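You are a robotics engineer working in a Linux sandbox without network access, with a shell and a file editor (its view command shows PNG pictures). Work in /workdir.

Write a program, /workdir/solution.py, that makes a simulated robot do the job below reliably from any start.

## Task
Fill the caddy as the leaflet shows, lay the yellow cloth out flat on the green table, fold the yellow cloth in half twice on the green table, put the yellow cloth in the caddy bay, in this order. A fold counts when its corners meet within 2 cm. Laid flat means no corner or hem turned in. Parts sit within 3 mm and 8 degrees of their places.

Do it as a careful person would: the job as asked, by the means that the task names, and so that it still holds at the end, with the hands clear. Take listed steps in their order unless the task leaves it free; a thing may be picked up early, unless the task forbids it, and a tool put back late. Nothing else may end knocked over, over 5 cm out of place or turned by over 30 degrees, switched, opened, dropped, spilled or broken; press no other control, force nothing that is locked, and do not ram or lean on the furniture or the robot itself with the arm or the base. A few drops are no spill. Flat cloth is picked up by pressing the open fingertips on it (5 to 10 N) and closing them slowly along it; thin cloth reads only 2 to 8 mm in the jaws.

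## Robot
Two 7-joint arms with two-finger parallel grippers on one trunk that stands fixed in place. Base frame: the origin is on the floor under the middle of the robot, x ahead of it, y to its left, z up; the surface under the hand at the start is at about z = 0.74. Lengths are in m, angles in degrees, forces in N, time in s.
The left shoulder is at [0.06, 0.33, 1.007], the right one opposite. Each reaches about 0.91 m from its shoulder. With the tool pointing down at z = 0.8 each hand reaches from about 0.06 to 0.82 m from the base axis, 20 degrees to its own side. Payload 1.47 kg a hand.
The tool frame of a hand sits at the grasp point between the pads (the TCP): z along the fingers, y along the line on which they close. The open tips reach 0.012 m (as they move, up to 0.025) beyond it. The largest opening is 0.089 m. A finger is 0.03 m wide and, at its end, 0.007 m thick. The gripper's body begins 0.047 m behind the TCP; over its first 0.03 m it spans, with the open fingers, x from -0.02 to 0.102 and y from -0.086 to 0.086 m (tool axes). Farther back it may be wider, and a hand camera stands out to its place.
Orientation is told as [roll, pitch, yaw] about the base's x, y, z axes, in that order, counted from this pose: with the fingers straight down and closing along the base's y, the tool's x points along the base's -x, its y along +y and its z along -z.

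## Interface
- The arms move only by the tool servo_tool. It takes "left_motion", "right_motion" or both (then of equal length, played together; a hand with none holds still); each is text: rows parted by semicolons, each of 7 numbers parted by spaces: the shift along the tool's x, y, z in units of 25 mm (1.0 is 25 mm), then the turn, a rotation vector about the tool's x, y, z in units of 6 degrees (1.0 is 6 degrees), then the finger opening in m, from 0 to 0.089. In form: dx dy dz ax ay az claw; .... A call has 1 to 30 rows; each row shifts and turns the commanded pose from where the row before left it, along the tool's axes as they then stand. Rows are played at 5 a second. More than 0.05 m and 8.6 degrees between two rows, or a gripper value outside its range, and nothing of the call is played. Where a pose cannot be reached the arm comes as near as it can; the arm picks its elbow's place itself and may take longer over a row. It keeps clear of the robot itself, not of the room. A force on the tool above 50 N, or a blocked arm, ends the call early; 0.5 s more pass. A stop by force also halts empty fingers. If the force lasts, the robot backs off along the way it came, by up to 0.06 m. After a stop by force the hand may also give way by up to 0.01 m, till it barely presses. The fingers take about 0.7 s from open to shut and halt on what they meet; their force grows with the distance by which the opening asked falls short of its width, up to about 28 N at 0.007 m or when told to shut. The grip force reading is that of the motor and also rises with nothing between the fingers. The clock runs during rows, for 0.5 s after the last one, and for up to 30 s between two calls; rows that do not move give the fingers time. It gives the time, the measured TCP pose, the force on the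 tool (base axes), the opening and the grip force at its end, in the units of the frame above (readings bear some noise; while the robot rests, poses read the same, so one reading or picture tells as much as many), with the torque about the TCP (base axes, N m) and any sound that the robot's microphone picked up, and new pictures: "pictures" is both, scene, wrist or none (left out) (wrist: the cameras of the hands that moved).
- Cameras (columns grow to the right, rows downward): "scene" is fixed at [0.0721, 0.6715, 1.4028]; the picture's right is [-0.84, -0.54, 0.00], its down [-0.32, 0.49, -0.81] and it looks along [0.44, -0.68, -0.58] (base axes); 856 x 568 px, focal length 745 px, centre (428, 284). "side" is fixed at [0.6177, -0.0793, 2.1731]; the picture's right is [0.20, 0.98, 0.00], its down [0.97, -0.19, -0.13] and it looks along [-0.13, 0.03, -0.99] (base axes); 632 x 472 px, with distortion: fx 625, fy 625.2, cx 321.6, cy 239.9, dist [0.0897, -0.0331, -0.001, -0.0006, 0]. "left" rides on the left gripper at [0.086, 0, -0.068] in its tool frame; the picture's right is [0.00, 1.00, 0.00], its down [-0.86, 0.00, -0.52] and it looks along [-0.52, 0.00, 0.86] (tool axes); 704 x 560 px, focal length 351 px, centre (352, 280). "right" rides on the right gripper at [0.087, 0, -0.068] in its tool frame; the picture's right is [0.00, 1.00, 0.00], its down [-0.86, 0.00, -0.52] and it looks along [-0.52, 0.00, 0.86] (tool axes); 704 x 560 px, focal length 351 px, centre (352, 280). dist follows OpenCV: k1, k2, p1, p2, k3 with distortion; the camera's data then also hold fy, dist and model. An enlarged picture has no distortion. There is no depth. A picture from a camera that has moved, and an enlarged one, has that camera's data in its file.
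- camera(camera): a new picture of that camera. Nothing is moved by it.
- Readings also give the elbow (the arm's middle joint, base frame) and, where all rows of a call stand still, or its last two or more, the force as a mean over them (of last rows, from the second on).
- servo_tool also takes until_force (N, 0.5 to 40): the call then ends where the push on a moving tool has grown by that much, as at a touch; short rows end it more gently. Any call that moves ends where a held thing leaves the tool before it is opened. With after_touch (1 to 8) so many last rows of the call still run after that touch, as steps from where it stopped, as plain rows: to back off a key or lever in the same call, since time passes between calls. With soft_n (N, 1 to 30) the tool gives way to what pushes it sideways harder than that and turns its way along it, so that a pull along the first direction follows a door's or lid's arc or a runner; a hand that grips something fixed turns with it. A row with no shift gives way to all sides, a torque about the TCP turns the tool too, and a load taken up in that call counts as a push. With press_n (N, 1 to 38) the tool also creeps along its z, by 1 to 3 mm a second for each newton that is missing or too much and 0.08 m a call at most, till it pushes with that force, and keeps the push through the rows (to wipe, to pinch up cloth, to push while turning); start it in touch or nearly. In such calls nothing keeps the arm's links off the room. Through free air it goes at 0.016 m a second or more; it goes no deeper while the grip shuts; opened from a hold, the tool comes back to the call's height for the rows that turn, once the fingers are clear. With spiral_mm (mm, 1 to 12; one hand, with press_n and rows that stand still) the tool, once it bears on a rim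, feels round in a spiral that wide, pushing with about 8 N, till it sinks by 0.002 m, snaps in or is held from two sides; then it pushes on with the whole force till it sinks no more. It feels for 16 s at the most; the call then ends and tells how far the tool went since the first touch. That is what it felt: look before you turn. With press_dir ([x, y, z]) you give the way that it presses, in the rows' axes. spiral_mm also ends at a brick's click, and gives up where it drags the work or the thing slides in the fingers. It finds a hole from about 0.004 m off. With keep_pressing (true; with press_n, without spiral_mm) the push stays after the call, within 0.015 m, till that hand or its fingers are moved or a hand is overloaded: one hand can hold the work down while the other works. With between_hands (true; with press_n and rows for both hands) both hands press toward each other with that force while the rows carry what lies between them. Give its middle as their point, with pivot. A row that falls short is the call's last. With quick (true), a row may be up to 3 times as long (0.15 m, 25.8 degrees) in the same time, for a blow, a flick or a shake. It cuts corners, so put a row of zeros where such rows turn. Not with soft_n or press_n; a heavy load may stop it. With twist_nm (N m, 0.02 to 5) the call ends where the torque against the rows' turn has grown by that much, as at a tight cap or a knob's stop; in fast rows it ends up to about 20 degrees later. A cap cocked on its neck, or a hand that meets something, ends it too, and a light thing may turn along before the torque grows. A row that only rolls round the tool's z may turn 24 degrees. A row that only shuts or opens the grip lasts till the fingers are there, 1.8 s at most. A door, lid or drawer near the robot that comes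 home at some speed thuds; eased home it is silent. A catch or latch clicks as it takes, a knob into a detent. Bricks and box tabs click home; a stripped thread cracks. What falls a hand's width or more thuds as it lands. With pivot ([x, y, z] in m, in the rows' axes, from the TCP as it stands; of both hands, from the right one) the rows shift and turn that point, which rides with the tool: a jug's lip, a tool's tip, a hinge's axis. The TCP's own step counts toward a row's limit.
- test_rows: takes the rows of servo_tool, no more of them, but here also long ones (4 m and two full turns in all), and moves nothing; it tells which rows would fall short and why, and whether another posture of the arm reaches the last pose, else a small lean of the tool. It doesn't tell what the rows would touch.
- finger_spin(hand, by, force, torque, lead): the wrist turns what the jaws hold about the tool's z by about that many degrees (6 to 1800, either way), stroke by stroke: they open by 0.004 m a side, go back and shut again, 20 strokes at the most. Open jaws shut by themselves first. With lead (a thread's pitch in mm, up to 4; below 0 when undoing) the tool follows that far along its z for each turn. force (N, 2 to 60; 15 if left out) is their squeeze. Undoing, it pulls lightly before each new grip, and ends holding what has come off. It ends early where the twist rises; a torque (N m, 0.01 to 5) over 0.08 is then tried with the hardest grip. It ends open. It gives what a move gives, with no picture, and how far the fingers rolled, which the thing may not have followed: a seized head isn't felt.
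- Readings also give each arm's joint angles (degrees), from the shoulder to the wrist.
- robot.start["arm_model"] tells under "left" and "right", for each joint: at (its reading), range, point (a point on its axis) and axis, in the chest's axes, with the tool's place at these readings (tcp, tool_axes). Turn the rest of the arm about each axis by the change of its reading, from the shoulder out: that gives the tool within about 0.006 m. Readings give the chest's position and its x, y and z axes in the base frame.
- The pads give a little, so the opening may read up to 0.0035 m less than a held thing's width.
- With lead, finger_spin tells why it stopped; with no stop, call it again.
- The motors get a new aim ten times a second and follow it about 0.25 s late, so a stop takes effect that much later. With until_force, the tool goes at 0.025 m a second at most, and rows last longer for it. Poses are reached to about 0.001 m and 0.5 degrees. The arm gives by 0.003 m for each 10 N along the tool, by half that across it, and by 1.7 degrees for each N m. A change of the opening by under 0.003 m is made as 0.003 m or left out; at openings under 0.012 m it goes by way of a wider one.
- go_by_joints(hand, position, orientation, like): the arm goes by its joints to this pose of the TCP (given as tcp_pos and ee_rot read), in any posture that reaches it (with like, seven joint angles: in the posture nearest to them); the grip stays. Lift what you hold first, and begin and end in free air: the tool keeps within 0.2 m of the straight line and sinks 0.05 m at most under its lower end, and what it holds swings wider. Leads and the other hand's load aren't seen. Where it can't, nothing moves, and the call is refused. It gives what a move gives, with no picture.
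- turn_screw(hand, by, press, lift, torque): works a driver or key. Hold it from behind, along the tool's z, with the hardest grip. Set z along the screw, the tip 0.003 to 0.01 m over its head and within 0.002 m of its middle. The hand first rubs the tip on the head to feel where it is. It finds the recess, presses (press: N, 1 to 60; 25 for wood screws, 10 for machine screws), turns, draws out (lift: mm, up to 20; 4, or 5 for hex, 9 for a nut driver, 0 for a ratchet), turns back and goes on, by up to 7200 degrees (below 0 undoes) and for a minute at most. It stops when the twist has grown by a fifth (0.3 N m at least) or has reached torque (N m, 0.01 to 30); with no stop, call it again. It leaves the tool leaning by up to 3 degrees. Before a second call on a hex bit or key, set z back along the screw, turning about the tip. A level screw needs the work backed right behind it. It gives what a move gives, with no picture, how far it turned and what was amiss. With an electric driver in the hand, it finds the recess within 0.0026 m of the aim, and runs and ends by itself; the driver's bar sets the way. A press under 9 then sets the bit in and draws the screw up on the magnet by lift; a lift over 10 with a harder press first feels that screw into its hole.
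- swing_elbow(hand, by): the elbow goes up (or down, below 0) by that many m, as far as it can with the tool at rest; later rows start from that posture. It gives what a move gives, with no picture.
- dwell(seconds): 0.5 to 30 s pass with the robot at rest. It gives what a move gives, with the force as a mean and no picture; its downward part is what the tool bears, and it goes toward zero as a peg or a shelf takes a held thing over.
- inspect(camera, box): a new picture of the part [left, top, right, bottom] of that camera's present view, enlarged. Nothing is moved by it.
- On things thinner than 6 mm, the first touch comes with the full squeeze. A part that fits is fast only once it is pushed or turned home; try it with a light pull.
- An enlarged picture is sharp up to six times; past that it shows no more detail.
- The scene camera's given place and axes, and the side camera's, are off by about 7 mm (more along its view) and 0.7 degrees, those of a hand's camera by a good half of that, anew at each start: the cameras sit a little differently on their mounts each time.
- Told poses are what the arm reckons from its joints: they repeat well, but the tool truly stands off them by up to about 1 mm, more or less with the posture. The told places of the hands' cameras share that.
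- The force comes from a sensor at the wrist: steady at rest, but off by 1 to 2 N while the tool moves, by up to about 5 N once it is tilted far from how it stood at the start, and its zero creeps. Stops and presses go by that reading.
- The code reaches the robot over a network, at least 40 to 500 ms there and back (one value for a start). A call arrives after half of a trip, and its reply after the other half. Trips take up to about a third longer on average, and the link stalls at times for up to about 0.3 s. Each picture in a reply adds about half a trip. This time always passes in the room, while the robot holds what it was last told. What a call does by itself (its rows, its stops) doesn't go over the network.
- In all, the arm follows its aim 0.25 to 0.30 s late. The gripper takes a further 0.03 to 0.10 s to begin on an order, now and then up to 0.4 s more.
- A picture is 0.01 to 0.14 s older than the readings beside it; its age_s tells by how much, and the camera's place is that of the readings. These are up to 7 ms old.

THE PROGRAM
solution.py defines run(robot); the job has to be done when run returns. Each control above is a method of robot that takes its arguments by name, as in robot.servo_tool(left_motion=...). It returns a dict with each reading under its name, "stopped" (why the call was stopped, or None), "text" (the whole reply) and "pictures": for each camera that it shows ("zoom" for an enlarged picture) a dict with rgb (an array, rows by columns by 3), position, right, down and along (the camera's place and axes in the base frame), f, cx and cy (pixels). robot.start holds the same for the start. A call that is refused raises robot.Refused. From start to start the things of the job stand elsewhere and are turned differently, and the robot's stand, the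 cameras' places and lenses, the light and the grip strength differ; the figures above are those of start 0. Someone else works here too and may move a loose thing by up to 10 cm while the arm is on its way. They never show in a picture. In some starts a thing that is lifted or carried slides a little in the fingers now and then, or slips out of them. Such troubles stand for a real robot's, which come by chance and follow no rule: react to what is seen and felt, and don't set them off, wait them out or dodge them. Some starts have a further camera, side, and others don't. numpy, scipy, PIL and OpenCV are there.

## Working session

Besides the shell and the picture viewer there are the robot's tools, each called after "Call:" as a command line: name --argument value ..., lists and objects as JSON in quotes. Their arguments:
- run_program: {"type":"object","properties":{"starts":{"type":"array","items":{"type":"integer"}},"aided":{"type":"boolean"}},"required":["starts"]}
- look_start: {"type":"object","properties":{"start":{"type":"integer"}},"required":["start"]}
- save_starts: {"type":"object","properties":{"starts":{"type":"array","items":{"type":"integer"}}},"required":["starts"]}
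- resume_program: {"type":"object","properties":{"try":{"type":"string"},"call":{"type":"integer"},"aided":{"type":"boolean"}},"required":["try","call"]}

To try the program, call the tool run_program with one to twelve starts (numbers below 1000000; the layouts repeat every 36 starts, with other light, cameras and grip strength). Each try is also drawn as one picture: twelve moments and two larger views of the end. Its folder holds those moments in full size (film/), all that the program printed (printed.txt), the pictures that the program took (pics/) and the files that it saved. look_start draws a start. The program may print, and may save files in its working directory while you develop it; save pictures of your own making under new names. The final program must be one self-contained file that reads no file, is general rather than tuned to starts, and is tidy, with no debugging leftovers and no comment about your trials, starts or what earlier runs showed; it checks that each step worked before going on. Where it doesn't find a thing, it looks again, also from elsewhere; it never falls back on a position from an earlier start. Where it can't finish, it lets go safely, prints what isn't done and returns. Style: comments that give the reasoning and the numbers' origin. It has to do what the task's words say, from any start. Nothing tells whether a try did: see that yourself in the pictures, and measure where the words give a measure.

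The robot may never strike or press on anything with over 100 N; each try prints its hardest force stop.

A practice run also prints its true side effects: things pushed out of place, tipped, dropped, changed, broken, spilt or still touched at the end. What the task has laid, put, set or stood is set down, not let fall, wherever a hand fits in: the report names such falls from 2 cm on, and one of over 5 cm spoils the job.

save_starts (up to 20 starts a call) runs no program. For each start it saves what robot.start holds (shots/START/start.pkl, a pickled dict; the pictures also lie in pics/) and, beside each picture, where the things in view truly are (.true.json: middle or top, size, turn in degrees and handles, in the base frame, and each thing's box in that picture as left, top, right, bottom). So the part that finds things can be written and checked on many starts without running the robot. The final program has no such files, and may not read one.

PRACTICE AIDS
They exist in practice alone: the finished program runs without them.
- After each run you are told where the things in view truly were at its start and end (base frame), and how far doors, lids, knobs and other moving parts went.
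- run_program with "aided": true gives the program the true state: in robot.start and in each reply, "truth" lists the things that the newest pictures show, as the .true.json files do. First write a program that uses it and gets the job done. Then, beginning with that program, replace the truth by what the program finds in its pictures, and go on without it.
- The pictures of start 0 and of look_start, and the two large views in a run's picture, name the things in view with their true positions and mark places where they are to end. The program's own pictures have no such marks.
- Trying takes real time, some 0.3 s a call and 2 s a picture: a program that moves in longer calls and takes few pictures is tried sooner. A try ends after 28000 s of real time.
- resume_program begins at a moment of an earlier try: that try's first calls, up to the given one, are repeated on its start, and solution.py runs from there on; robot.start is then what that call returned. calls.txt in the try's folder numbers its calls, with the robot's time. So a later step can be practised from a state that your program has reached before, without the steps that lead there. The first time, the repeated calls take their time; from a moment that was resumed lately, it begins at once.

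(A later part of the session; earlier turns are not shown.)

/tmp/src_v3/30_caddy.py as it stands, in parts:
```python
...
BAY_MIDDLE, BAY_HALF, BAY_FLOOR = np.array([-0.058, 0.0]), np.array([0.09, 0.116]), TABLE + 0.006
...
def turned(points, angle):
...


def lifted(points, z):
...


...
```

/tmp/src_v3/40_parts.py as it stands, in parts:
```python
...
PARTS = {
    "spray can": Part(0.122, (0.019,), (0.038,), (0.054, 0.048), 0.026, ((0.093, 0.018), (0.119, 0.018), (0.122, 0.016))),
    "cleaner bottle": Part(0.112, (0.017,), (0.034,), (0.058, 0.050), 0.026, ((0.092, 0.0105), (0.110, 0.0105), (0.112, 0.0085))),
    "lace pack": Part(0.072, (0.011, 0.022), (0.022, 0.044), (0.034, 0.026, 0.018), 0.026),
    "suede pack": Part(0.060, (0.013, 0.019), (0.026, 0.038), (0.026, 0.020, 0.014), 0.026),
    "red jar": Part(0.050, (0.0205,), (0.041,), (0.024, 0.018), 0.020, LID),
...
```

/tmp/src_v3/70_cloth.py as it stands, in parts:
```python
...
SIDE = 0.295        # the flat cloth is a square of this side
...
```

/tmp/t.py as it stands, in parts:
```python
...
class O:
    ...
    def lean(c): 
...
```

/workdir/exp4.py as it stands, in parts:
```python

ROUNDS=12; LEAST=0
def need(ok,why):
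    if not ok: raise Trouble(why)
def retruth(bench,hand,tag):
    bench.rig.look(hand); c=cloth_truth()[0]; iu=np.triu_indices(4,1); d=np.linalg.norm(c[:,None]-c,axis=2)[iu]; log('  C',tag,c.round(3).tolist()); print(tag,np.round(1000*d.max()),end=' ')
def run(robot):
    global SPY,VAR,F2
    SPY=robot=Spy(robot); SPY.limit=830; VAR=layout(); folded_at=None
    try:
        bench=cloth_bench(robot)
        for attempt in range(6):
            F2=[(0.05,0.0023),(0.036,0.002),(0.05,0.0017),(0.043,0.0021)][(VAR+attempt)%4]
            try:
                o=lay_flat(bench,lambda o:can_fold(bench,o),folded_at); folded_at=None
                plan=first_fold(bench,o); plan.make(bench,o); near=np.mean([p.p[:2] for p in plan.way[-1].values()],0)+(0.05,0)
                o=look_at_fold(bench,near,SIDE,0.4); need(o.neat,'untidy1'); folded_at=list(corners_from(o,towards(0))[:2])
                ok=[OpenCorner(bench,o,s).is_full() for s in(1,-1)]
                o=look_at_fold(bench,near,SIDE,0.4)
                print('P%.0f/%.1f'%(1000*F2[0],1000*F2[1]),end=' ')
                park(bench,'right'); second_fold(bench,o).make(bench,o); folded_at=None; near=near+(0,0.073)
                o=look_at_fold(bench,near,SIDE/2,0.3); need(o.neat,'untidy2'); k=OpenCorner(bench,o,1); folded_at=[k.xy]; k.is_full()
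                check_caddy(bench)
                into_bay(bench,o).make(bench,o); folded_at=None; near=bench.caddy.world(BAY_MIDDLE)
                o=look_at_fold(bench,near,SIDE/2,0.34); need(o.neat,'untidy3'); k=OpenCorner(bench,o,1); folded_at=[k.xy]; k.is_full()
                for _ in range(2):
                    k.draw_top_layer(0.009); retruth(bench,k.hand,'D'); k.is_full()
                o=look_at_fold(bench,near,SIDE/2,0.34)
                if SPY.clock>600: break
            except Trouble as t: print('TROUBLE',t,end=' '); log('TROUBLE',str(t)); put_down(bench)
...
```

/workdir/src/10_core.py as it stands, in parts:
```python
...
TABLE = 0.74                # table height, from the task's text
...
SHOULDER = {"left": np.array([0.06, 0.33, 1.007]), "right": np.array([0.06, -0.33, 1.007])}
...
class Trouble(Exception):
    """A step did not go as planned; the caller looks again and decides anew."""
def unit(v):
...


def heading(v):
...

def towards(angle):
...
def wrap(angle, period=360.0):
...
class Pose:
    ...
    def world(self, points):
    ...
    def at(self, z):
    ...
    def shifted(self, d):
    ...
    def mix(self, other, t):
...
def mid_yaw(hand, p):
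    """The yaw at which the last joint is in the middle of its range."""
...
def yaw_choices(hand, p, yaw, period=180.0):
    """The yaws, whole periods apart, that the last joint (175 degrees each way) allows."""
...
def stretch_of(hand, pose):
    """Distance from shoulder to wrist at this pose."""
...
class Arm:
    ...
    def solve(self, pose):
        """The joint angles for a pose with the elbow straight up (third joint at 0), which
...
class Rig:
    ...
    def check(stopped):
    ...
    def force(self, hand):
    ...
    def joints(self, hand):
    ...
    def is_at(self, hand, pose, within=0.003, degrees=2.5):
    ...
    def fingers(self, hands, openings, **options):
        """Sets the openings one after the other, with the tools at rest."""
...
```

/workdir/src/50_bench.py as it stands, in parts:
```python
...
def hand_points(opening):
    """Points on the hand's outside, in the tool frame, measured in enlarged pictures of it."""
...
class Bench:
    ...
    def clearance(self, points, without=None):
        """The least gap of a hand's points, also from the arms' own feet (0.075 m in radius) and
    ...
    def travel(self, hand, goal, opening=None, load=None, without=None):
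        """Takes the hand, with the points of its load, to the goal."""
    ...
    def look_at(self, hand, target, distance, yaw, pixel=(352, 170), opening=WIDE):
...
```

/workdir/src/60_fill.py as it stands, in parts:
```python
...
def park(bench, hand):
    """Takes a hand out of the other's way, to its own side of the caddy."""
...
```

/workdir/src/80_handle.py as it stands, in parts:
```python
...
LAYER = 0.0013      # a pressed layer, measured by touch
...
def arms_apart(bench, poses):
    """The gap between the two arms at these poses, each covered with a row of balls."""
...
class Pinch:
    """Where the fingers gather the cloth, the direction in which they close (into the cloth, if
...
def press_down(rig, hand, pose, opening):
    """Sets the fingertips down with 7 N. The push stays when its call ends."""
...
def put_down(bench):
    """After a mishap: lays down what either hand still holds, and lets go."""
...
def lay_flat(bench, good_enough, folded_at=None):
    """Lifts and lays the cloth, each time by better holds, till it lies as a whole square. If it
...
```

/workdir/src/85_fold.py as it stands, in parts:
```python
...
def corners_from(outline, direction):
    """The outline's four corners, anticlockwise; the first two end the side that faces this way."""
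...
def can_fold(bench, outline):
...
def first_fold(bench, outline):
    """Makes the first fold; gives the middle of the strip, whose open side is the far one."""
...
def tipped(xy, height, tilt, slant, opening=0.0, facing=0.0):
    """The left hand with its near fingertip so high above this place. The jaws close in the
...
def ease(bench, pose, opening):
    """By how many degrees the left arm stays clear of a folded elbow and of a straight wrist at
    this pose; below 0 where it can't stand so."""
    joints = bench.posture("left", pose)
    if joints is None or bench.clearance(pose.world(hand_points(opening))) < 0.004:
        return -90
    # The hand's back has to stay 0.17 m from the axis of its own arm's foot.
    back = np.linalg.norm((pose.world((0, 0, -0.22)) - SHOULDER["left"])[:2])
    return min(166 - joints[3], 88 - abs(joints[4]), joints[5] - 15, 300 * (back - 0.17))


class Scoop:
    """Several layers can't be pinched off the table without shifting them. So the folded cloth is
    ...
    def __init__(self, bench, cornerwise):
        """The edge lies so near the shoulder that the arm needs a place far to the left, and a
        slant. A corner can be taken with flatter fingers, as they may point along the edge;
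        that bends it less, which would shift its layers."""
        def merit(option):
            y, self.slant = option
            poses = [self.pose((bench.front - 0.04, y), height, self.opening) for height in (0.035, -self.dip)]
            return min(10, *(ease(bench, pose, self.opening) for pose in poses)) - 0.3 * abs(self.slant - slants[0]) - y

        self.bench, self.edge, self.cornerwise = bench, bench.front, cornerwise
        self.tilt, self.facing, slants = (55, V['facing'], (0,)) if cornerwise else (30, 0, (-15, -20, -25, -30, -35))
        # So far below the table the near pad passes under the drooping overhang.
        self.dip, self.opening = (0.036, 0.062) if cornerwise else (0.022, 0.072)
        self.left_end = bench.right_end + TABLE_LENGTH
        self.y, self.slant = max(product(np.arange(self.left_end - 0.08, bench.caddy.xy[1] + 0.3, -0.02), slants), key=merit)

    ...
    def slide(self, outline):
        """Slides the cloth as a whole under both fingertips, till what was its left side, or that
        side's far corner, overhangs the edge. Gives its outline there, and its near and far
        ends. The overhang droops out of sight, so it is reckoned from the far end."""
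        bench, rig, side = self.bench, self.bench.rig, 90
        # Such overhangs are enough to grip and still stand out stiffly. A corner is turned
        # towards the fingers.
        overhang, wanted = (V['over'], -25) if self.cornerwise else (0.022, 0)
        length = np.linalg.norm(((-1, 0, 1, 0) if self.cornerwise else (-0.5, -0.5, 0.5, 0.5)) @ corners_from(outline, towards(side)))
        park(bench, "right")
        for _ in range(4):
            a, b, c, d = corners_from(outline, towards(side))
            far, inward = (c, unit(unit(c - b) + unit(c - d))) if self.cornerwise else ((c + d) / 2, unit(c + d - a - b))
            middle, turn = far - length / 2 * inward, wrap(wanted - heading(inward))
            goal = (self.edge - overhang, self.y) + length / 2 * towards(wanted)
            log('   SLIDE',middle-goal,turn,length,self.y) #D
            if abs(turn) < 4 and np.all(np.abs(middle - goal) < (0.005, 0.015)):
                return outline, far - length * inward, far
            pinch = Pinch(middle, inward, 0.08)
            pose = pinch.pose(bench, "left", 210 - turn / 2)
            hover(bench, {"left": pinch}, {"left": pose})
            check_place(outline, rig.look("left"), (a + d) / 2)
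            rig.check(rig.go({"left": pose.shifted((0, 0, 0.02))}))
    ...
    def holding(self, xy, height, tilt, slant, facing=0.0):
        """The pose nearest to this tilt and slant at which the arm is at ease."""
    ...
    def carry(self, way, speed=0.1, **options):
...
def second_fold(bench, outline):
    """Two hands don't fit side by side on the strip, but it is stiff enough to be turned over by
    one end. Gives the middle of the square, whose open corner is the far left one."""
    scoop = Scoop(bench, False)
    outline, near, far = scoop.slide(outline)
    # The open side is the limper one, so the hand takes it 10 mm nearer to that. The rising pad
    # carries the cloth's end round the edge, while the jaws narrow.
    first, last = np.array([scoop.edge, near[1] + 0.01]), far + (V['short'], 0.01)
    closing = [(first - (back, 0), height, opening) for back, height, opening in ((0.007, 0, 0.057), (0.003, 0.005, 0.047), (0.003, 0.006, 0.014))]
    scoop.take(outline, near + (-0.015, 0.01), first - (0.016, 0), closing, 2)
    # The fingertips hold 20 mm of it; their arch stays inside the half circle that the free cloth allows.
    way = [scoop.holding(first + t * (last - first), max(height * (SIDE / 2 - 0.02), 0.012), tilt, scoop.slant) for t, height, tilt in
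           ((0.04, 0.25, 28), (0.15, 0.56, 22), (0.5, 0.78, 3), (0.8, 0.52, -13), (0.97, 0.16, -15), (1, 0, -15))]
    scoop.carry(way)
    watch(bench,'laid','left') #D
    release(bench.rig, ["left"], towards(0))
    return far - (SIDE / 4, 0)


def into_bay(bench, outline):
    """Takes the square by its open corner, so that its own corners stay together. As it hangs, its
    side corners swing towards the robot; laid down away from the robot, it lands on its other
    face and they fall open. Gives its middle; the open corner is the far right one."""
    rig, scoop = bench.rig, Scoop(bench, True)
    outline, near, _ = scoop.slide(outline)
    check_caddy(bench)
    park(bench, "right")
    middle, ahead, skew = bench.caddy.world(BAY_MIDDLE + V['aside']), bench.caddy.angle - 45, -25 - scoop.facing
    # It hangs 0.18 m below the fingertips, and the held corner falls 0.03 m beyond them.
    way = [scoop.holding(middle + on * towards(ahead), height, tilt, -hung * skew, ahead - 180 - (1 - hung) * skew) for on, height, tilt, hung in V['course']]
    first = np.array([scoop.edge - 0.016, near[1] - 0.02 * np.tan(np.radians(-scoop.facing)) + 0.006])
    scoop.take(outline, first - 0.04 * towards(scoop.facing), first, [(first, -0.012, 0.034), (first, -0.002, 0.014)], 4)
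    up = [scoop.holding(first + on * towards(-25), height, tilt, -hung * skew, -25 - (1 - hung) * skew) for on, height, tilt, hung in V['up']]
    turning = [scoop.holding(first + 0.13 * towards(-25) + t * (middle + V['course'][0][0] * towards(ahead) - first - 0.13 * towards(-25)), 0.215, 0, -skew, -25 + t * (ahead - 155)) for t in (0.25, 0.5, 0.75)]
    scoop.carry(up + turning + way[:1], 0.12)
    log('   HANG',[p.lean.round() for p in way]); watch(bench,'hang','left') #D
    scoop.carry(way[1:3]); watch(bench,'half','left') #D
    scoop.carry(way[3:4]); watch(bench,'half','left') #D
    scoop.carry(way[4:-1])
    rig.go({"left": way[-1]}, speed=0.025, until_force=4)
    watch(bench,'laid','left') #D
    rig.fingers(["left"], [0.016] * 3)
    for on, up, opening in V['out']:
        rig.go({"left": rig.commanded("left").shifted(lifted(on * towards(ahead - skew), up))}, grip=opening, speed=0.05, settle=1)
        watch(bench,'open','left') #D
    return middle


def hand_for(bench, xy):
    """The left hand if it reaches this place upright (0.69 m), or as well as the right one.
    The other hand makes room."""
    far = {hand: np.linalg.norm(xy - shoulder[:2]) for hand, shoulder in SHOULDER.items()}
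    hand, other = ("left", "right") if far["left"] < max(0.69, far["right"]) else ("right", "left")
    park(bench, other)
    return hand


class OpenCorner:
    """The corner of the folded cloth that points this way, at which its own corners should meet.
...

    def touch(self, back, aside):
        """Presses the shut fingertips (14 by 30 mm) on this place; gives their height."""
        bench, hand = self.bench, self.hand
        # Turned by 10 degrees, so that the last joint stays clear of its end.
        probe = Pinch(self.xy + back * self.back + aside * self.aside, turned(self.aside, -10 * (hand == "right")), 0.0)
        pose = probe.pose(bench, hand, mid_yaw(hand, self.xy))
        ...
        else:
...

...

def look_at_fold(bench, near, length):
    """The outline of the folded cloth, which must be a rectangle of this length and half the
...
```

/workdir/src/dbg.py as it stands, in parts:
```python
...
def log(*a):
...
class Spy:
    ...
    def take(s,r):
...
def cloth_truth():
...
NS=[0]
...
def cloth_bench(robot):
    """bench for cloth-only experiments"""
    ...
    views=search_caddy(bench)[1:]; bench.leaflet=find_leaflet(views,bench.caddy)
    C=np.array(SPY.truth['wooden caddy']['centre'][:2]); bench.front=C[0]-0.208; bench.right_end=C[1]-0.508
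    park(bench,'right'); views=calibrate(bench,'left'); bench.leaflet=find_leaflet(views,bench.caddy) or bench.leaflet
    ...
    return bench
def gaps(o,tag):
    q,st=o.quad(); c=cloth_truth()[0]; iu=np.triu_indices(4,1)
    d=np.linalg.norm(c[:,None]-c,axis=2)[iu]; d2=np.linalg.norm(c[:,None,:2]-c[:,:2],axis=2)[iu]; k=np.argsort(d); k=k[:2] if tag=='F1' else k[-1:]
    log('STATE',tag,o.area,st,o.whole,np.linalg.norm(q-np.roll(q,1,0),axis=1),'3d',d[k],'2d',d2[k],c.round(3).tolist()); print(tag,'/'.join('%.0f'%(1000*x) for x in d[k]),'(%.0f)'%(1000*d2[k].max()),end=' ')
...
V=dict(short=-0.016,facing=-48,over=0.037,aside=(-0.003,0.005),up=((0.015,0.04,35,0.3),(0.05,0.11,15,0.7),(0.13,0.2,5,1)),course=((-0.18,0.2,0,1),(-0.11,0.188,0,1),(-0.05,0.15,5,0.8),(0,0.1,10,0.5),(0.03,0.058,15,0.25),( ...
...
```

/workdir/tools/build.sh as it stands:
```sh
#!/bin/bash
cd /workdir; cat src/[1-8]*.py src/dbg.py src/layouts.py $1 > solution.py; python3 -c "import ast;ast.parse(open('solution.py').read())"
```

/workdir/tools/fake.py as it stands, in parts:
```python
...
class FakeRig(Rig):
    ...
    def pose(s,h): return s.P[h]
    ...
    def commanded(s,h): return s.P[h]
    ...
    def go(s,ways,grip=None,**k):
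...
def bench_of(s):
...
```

View /workdir/v/a.jpg

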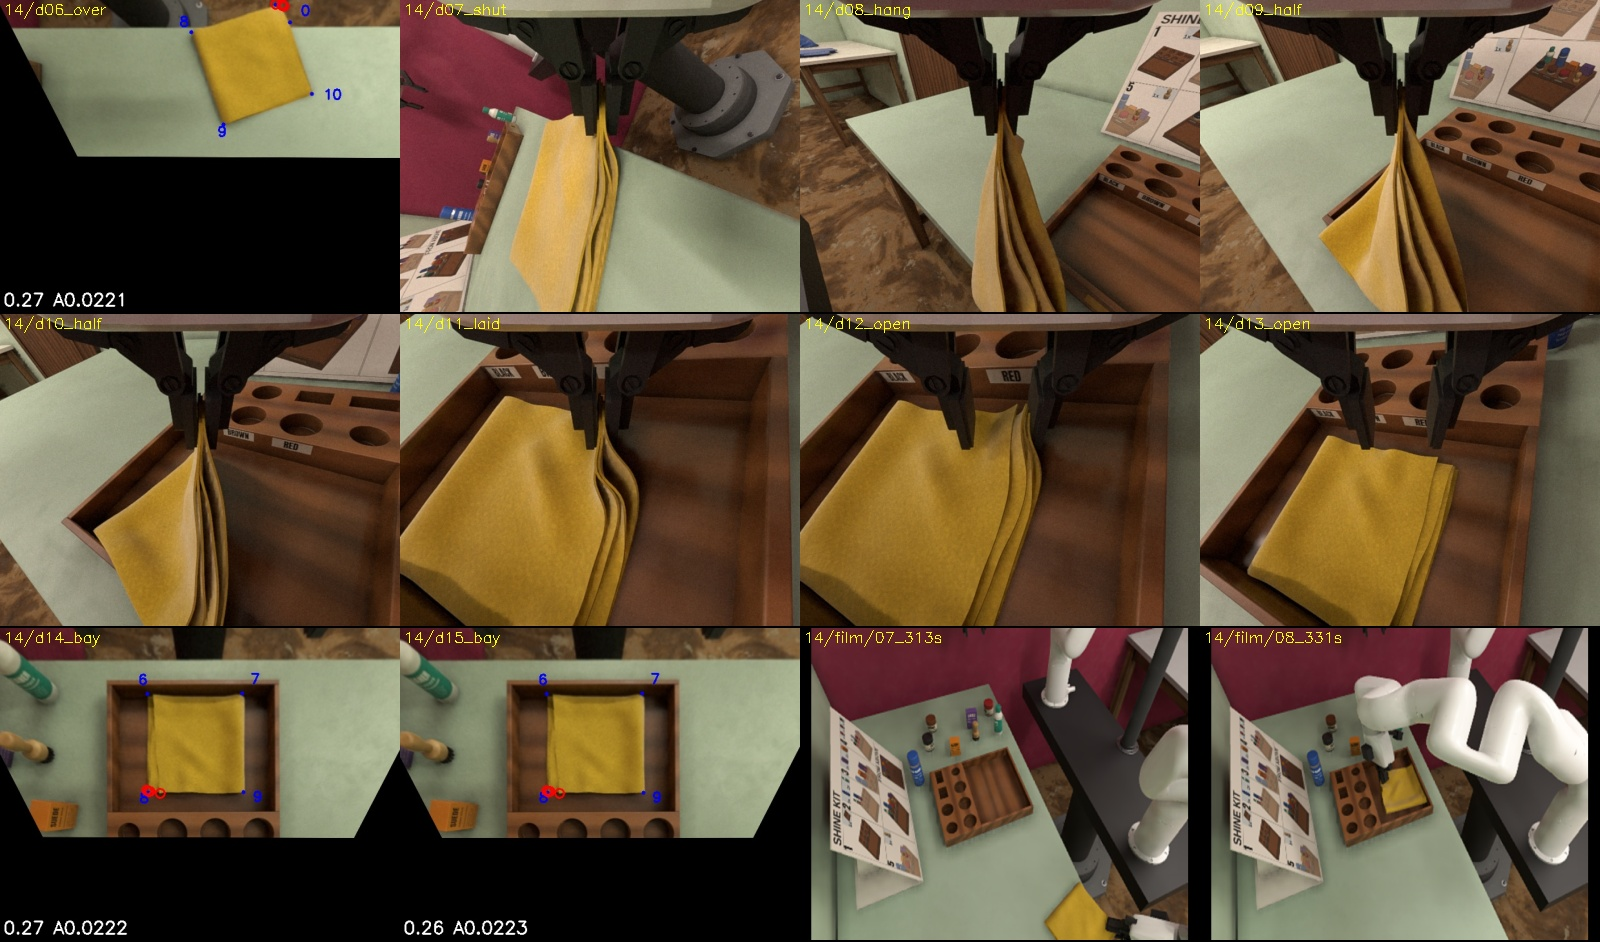

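```bash
cd /workdir; cat > /tmp/k7.py <<'EOF'
exec(open('/workdir/tools/fake.py').read())
exec([l for l in open('/workdir/src/dbg.py') if l.startswith('V=dict')][0])
b=bench_of(22); b.stowed=set(PARTS); b.spots={}; f=b.front; cy=b.caddy.xy[1]; A=b.rig.arms['left']
k=Scoop(b,False); c=Scoop(b,True); print(k.y,k.slant,c.y)
def T(s,*a):
    try: p=s.holding(*a); return p.lean.round(),A.solve(p)[3:].round()
    except Trouble:
        p=tipped(a[0],a[1],a[2],a[3],0,*a[4:]); return 'X',A.solve(p),stretch_of('left',p)
for h,x in((0.035,0.04),(-0.022,0.04),(-0.022,0.016)): p=k.pose((f-x,k.y+0.01),h,0.072); print(ease(b,p,0.072),A.solve(p))
for h,x in((0.035,0.04),(-0.036,0.04),(-0.036,0),(0,0)): p=c.pose((f-0.016,c.y-0.016)-x*towards(c.facing),h,0.062); print(ease(b,p,0.062),A.solve(p))
first=np.array([f,k.y+0.01]); last=first+(0.25,0)
for t,h,th in((0.04, 0.25, 28), (0.15, 0.56, 22), (0.5, 0.78, 3), (0.8, 0.52, -13), (0.97, 0.16, -15), (1, 0, -15)): print(T(k,first+t*(last-first),max(h*0.127,0.012),th,k.slant))
m=b.caddy.world(BAY_MIDDLE + V['aside']); first=np.array([f-0.016,c.y-0.02]); sk=23
for a,h,th,u in V['up']: print(T(c,first+a*towards(-25),h,th,-u*sk,-25-(1-u)*sk))
for t in(0.25,0.5,0.75): print(T(c,first+0.13*towards(-25)+t*(m-0.18*towards(-45)-first-0.13*towards(-25)),0.215,0,-sk,-25-200*t))
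for a,h,th,u in V['course']: print(T(c,m+a*towards(-45),h,th,-u*sk,-225-(1-u)*sk))
EOF
python3 /tmp/k7.py; ls runs/047*/pics | tail -12
```

```text
0.38999999999999996 -35 0.38999999999999996
13.845963472278441 [-34.5972   0.5001   0.     152.154   65.8733  50.5578  -8.6937]
13.48444765572205 [-33.5617  12.6325   0.     149.4216  74.5156  46.9561 -20.3154]
12.662710082680107 [-31.2581  14.9753   0.     145.7887  75.3373  46.596  -18.328 ]
7.8947380985493965 [-42.7925   0.3755   0.     158.1053  74.9086  58.0404 -64.388 ]
4.2256209505866735 [-42.      17.9494   0.     153.0145  83.7744  55.495  -79.077 ]
-3.838052695963114 [-33.5891  18.2063   0.     152.5344  91.8381  54.1763 -78.6806]
0.4207689936893928 [-33.6012   9.3274   0.     155.5244  87.5792  54.2132 -71.442 ]
(array([ 24., -36.]), array([148.,  66.,  49.,  -7.]))
(array([ 19., -36.]), array([142.,  55.,  52.,  11.]))
(array([  3., -35.]), array([112.,  36.,  67.,  45.]))
(array([-11., -35.]), array([74., 29., 85., 65.]))
(array([-13., -35.]), array([51., 28., 91., 70.]))
(array([-13., -35.]), array([46., 28., 92., 71.]))
(array([ 21., -28.]), array([156.,  68.,  37., -34.]))
(array([  4., -22.]), array([141.,  29.,  51.,  22.]))
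(array([ -5., -23.]), array([111.,  22.,  74.,  46.]))
(array([-22.,  -6.]), array([92., 10., 92., 25.]))
(array([-19.,  13.]), array([ 76.,  -1., 100.,  -3.]))
(array([-2., 23.]), array([ 62., -13., 100., -35.]))
(array([16., 16.]), array([ 59., -22.,  87., -70.]))
(array([23., 10.]), array([ 49., -25.,  79., -68.]))
(array([27., -3.]), array([ 56., -25.,  58., -68.]))
(array([ 24., -14.]), array([ 50., -15.,  45., -82.]))
(array([ 22., -28.]), array([  54.,    2.,   25., -101.]))
('X', None, np.float64(0.8547675069969232))
('X', None, np.float64(0.8660082499318043))
243_left.json
243_left.png
247_left.json
247_left.png
250_left.json
250_left.png
252_left.json
252_left.png
255_left.json
255_left.png
271_left.json
271_left.png
```

```bash
cd /workdir; python3 - <<'EOF'
import re
s=open('src/85_fold.py').read()
s=s.replace("88 - abs(joints[4]), joints[5] - 15, 300","88 - abs(joints[4]), max(joints[5] - 15, 30 - abs(joints[4])), 300")
s=s.replace("(55, V['facing'], (0,))","(55, -48, (0,))").replace("(V['over'], -25)","(0.037, -25)").replace("far + (V['short'], 0.01)","far + (-0.008, 0.01)")
a=s.index('def into_bay('); b=s.index('def hand_for(')
s=s[:a]+'''def into_bay(bench, outline):
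    """Takes the square by its open corner, so that its own corners stay together, and draws it
    into the bay with that corner leading: the near wall strokes flat what trails behind.
    Gives its middle; the open corner is the far right one."""
    rig, scoop = bench.rig, Scoop(bench, True)
    outline, near, _ = scoop.slide(outline)
    check_caddy(bench)
    park(bench, "right")
    # In a bay that is far away it goes to the left end.
    aside = np.clip(np.linalg.norm(bench.caddy.xy - SHOULDER["left"][:2]) - 0.75, 0, 0.03)
    middle, ahead = bench.caddy.world(BAY_MIDDLE + (0.008, 0.005 + aside)), bench.caddy.angle - 45
    skew, under = scoop.lie - scoop.facing, np.array([scoop.edge - 0.016, near[1] - 0.016])

    def holding_it(xy, height, tilt, diagonal, hung):
        """The grip is askew to the diagonal. As far as the cloth hangs, a slant makes up for
        that, since a side corner that stands out flops over."""
        return scoop.holding(xy, height, tilt, -hung * skew, diagonal - (1 - hung) * skew)

    # It hangs 0.18 m below the fingertips, and the held corner falls 0.04 m beyond them.
    free, outside = under + 0.13 * towards(scoop.lie), middle - 0.18 * towards(ahead)
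    way = [holding_it(under + t * (free - under), height, tilt, scoop.lie, hung)
           for t, height, tilt, hung in ((0.1, 0.04, 35, 0.3), (0.4, 0.11, 15, 0.7), (1, 0.2, 5, 1))]
    way += [holding_it(free + t * (outside - free), 0.215, 0, scoop.lie + t * (ahead - 180 - scoop.lie), 1) for t in (0.25, 0.5, 0.75)]
    way += [holding_it(middle + on * towards(ahead), height, tilt, ahead - 180, hung) for on, height, tilt, hung in
            ((-0.18, 0.2, 0, 1), (-0.11, 0.188, 0, 1), (-0.05, 0.15, 5, 0.8), (0, 0.1, 10, 0.5), (0.03, 0.058, 15, 0.25),
             (0.048, 0.032, 15, 0.1), (0.058, 0.018, 15, 0))]
    scoop.take(outline, under - 0.04 * towards(scoop.facing), under, [(under, -0.012, 0.034), (under, -0.002, 0.014)], 4)
    scoop.carry(way[:3]); watch(bench,'up','left') #D
    scoop.carry(way[3:7]); watch(bench,'hang','left') #D
    scoop.carry(way[7:-1])
    rig.go({"left": way[-1]}, speed=0.025, until_force=4)
    watch(bench,'laid','left') #D
    rig.fingers(["left"], [0.016] * 3)
    for on, up in ((0.008, 0.003), (0, 0.05)):
        rig.go({"left": rig.commanded("left").shifted(lifted(on * towards(ahead - skew), up))}, grip=0.034, speed=0.05, settle=1)
    return middle


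'''+s[b:]
s=s.replace("""        # Such overhangs are enough to grip and still stand out stiffly. A corner is turned
        # towards the fingers.
        overhang, wanted = (0.037, -25) if self.cornerwise else (0.022, 0)
""","")
s=s.replace("""        # So far below the table the near pad passes under the drooping overhang.
""","""        # Such overhangs are enough to grip and still stand out stiffly. A square lies with its
        # diagonal turned towards the fingers, as far as its side stays on the table.
        self.overhang, self.lie = (0.037, -25) if cornerwise else (0.022, 0)
        # So far below the table the near pad passes under the drooping overhang.
""")
s=s.replace("wrap(wanted - heading(inward))","wrap(self.lie - heading(inward))").replace("(self.edge - overhang, self.y) + length / 2 * towards(wanted)","(self.edge - self.overhang, self.y) + length / 2 * towards(self.lie)")
a=s.index('    def touch(self, back, aside):'); b=s.index('def look_at_fold(')
s=s[:a]+'''    def touch(self, pose):
        """Presses the shut fingertips (14 by 30 mm) down at this pose; gives their height."""
        rig, hand, above = self.bench.rig, self.hand, pose.shifted((0, 0, 0.034))
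        if rig.is_at(hand, above, 0.1):
            rig.check(rig.go({hand: [above, pose.shifted((0, 0, 0.022))]}, grip=0.0, speed=0.12))
        else:
            self.bench.travel(hand, above, 0.0)
        press_down(rig, hand, pose, 0.0)
        height = rig.pose(hand).p[2]
        log('   TOUCH',1000*(height-pose.p[2]),float(rig.force(hand)[2]),pose.lean) #D
        rig.go({hand: rig.pose(hand).at(above.p[2])}, speed=0.12)
        return height

    def is_full(self):
        """Whether its last 14 mm each way are as thick as the cloth is farther in."""
        # Turned by 10 degrees, so that the last joint stays clear of its end.
        probe = Pinch(self.xy + (0.015 - self.overhang) * self.back + 0.007 * self.aside, turned(self.aside, -10 * (self.hand == "right")), 0.0)
        pose = probe.pose(self.bench, self.hand, mid_yaw(self.hand, self.xy))
        lack = self.touch(pose.shifted(lifted(0.05 * (self.back + self.aside), 0))) - self.touch(pose)
        print('t%.1f'%(1000*lack),end=' '); log('   LACK',1000*lack,self.xy) #D
        return lack < 0.6 * LAYER

    def look(self):
        outward = -unit(self.back + self.aside)
        yaw = min(yaw_choices(self.hand, self.xy, heading(outward) + 180, 360), default=mid_yaw(self.hand, self.xy))
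        view = self.bench.look_at(self.hand, lifted(self.xy, TABLE), 0.22, yaw, (352, 270))
        keep(view,self) #D


'''+s[b:]
open('src/85_fold.py','w').write(s)
d=open('src/dbg.py').read()
d=re.sub(r"\nV=dict\(.*\n","""
TAG=['']
def keep(view,k):
    import pickle; NS[0]+=1
    pickle.dump(dict(rgb=view.rgb,origin=view.origin,axes=view.axes,lens=view.lens,xy=k.xy,back=k.back,aside=k.aside,truth=cloth_truth()[0],tag=TAG[0],hand=k.hand),open('k%02d_%s.pkl'%(NS[0],TAG[0]),'wb'))
""",d)
d=d.replace("bench.front=C[0]-0.208; bench.right_end=C[1]-0.508","bench.front=C[0]-0.210; bench.right_end=C[1]-0.505")
d=d.replace("def gaps(o,tag):\n","def gaps(o,tag):\n    TAG[0]=tag\n")
open('src/dbg.py','w').write(d)
open('exp4.py','w').write('''
ROUNDS=12
def need(ok,why):
    if not ok: raise Trouble(why)
def run(robot):
    global SPY
    SPY=robot=Spy(robot); SPY.limit=1050; folded_at=None
    try:
        bench=cloth_bench(robot)
        for attempt in range(8):
            try:
                o=lay_flat(bench,lambda o:can_fold(bench,o),folded_at); folded_at=None
                near=first_fold(bench,o)
                o=look_at_fold(bench,near,SIDE); need(o.neat,'untidy1'); folded_at=list(corners_from(o,towards(0))[:2])
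                for s in(1,-1):
                    k=OpenCorner(bench,o,(1,s)); k.look(); k.is_full()
                o=look_at_fold(bench,near,SIDE); folded_at=None
                near=second_fold(bench,o)
                o=look_at_fold(bench,near,SIDE/2); need(o.neat,'untidy2'); k=OpenCorner(bench,o,(1,1)); k.look(); k.is_full()
                o=look_at_fold(bench,near,SIDE/2)
                near=into_bay(bench,o)
                o=look_at_fold(bench,near,SIDE/2); log('   NEAT',o.neat); k=OpenCorner(bench,o,(1,-1)); folded_at=[k.xy]; k.look(); k.is_full()
                o=look_at_fold(bench,near,SIDE/2); OpenCorner(bench,o,(1,-1)).look()
                if SPY.clock>800: break
            except Trouble as t: print('TROUBLE',t,end=' '); log('TROUBLE',str(t)); put_down(bench)
            print('|',end=' ')
    except TimeoutError: print('time')
''')
EOF
cat > /tmp/k5.py <<'EOF'
exec(open('/workdir/tools/fake.py').read())
def watch(*a): pass
def check_caddy(b): pass
def release(*a): pass
def check_grip(*a): pass
FakeRig.fingers=lambda *a,**k:None
WAY=[]
Scoop.slide=lambda s,o:(o,np.array([s.edge-s.overhang,s.y]),np.array([s.edge-s.overhang+0.294,s.y]))
Scoop.take=lambda s,*a:None
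Scoop.carry=lambda s,w,*a:WAY.extend(w)
seen=set()
for s in range(36):
  b=bench_of(s); b.stowed=set(PARTS); b.spots={}; f=b.front; cy=b.caddy.xy[1]
  if (round(f,3),round(cy,3)) in seen: continue
  seen.add((round(f,3),round(cy,3)))
  def path(way): return min(int(min(ease(b,a.mix(c,u),0.014) for u in np.linspace(0,1,6))) for a,c in zip(way,way[1:]))
  try:
    WAY.clear(); t=time.time(); second_fold(b,None); e1=path(WAY); WAY.clear(); into_bay(b,None); t=time.time()-t
    print(s,'%.2f %.2f'%(f,cy),e1,path(WAY),WAY[-1].lean.round(),'apart %.2f'%min(arms_apart(b,{'left':p,'right':b.rig.pose('right')}) for p in WAY),'%.1fs'%t)
  except Trouble as e: print(s,f,cy,e)
EOF
python3 /tmp/k5.py; tools/build.sh exp4.py; python3 tools/names.py; cat src/layouts.py | cut -c1-200
```

```text
0 0.27 -0.06 14 5 [-4. 15.] apart 0.11 0.5s
1 0.22 0.09 14 3 [-4. 15.] apart 0.13 0.4s
2 0.32 -0.01 16 8 [-4. 15.] apart 0.12 0.5s
3 0.32 0.04 15 6 [-4. 15.] apart 0.12 0.5s
5 0.37 -0.06 17 9 [-2. 10.] apart 0.13 0.6s
6 0.32 -0.06 15 6 [-4. 15.] apart 0.12 0.6s
8 0.32 -0.11 16 8 [-2. 10.] apart 0.12 0.5s
16 0.22 -0.01 14 3 [-4. 15.] apart 0.10 0.6s
18 0.37 -0.11 15 11 [0. 6.] apart 0.13 0.6s
20 0.32 -0.16 15 6 [0. 6.] apart 0.12 0.6s
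21 0.27 -0.16 15 5 [-2. 10.] apart 0.11 0.6s
22 0.42 -0.31 -12 -90 [ 17. -31.] apart 0.17 0.7s
25 0.37 -0.16 17 9 [ 4. -4.] apart 0.15 0.6s
28 0.27 -0.01 16 3 [-4. 15.] apart 0.11 0.5s
29 0.32 -0.21 15 8 [ 4. -4.] apart 0.14 0.6s
31 0.42 -0.06 19 14 [0. 6.] apart 0.15 0.6s
32 0.42 -0.01 18 15 [-2. 10.] apart 0.15 0.6s
34 0.37 -0.01 15 11 [-4. 15.] apart 0.13 0.6s
undefined []
LAYOUTS=[[0.624, -0.269], [0.573, -0.269], [0.367, -0.265], [0.785, -0.209], [0.709, -0.33], [0.695, -0.332], [0.418, -0.271], [0.753, -0.417], [0.507, -0.466], [0.748, -0.237], [0.67, -0.421], [0.655

def layout():
    c=np.array(SPY.truth['black cream jar']['centre'][:2]); return int(np.argmin(np.linalg.norm(np.array(LAYOUTS)-c,axis=1)))
```

```bash
cd /workdir; sed -e 's/for s in range(36)/for s in [22]/' /tmp/k5.py > /tmp/k8.py; cat >> /tmp/k8.py <<'EOF'
A=b.rig.arms['left']
def dump():
  for a,c in zip(WAY,WAY[1:]):
    for u in (0,0.33,0.66):
      p=a.mix(c,u); j=A.solve(p); print(u,p.p.round(2),p.lean.round(),round(p.yaw),None if j is None else j.round(),round(ease(b,p,0.014)),'%.3f %.3f'%(b.clearance(p.world(hand_points(0.014))),stretch_of('left',p)))
WAY[:]=WAY[8:]; dump(); WAY.clear(); second_fold(b,None); dump()
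EOF
python3 /tmp/k8.py
```

```text
22 0.42 -0.31 -12 -90 [ 17. -31.] apart 0.17 0.6s
0 [ 0.53 -0.24  0.92] [24.  1.] 43 [ 56.  51.   0.  54. -22.  63. -73.] 48 0.110 0.624
0.33 [ 0.55 -0.25  0.9 ] [23. -3.] 40 [ 54.  54.   0.  53. -20.  59. -77.] 44 0.098 0.626
0.66 [ 0.56 -0.26  0.88] [22. -6.] 38 [ 53.  57.   0.  51. -16.  55. -81.] 40 0.084 0.629
0 [ 0.57 -0.27  0.87] [ 21. -10.] 36 [ 52.  61.   0.  48. -13.  51. -86.] 36 0.070 0.633
0.33 [ 0.58 -0.28  0.85] [ 20. -14.] 33 [ 51.  61.   0.  52.  -9.  44. -91.] 29 0.062 0.629
0.66 [ 0.59 -0.28  0.84] [ 20. -19.] 31 [ 50.  62.   0.  54.  -4.  37. -96.] 26 0.052 0.626
0 [ 0.59 -0.29  0.82] [ 19. -24.] 29 [  49.   64.    0.   55.    2.   31. -103.] 28 0.042 0.624
0.33 [ 0.6  -0.29  0.81] [ 18. -26.] 28 [  49.   66.    0.   53.    7.   30. -108.] 23 0.038 0.627
0.66 [ 0.6  -0.29  0.8 ] [ 18. -28.] 26 [  48.   68.    0.   51.   12.   29. -114.] 18 0.034 0.629
0 [0.42 0.05 0.8 ] [ 27. -21.] 265 [ 38.  13.   0. 157.   1. -23. 122.] 9 0.154 0.260
0.33 [0.43 0.05 0.81] [ 27. -21.] 265 [ 36.  10.   0. 155.  -3. -19. 124.] 11 0.164 0.266
0.66 [0.44 0.05 0.82] [ 26. -21.] 265 [ 34.   8.   0. 154.  -9. -15. 129.] 12 0.174 0.273
0 [0.45 0.05 0.84] [ 26. -21.] 265 [ 29.   7.   0. 151. -26. -12. 141.] 4 0.185 0.282
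0.33 [0.48 0.05 0.85] [ 18. -20.] 267 [ 37.   8.   0. 139.  42.   8.  83.] -7 0.209 0.331
0.66 [0.52 0.05 0.86] [ 11. -20.] 268 [ 30.  12.   0. 129.  32.  23.  91.] 8 0.209 0.387
0 [0.55 0.05 0.87] [  3. -20.] 269 [ 25.  18.   0. 114.  27.  39.  95.] 24 0.208 0.450
0.33 [0.58 0.05 0.86] [ -2. -20.] 270 [ 23.  26.   0. 103.  26.  48.  96.] 33 0.209 0.494
0.66 [0.61 0.05 0.85] [ -7. -20.] 271 [20. 35.  0. 90. 26. 57. 97.] 42 0.209 0.539
0 [0.64 0.05 0.83] [-12. -20.] 272 [ 18.  46.   0.  73.  25.  69. 100.] 54 0.186 0.586
0.33 [0.65 0.05 0.82] [-13. -20.] 272 [ 18.  51.   0.  66.  25.  71. 100.] 56 0.178 0.602
0.66 [0.67 0.05 0.8 ] [-14. -20.] 273 [ 17.  58.   0.  58.  24.  74. 101.] 59 0.165 0.618
0 [0.68 0.05 0.79] [-14. -20.] 273 [ 17.  66.   0.  46.  24.  78. 102.] 63 0.160 0.635
0.33 [0.68 0.05 0.79] [-13. -20.] 272 [ 17.  64.   0.  50.  24.  75. 101.] 60 0.160 0.630
0.66 [0.69 0.05 0.78] [-11. -20.] 272 [ 17.  62.   0.  53.  24.  71. 100.] 56 0.160 0.626
```

```bash
cd /workdir; sed -i 's/max(joints\[5\] - 15, 30 - abs(joints\[4\]))/joints[5] - 15/' src/85_fold.py; python3 /tmp/k5.py | grep -E '^(22|29|1) '; tools/build.sh exp4.py
```

```text
1 0.22 0.09 14 3 [-4. 15.] apart 0.13 0.5s
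22 0.42 -0.31 18 9 [ 17. -31.] apart 0.17 0.5s
29 0.32 -0.21 15 8 [ 4. -4.] apart 0.14 0.5s
```

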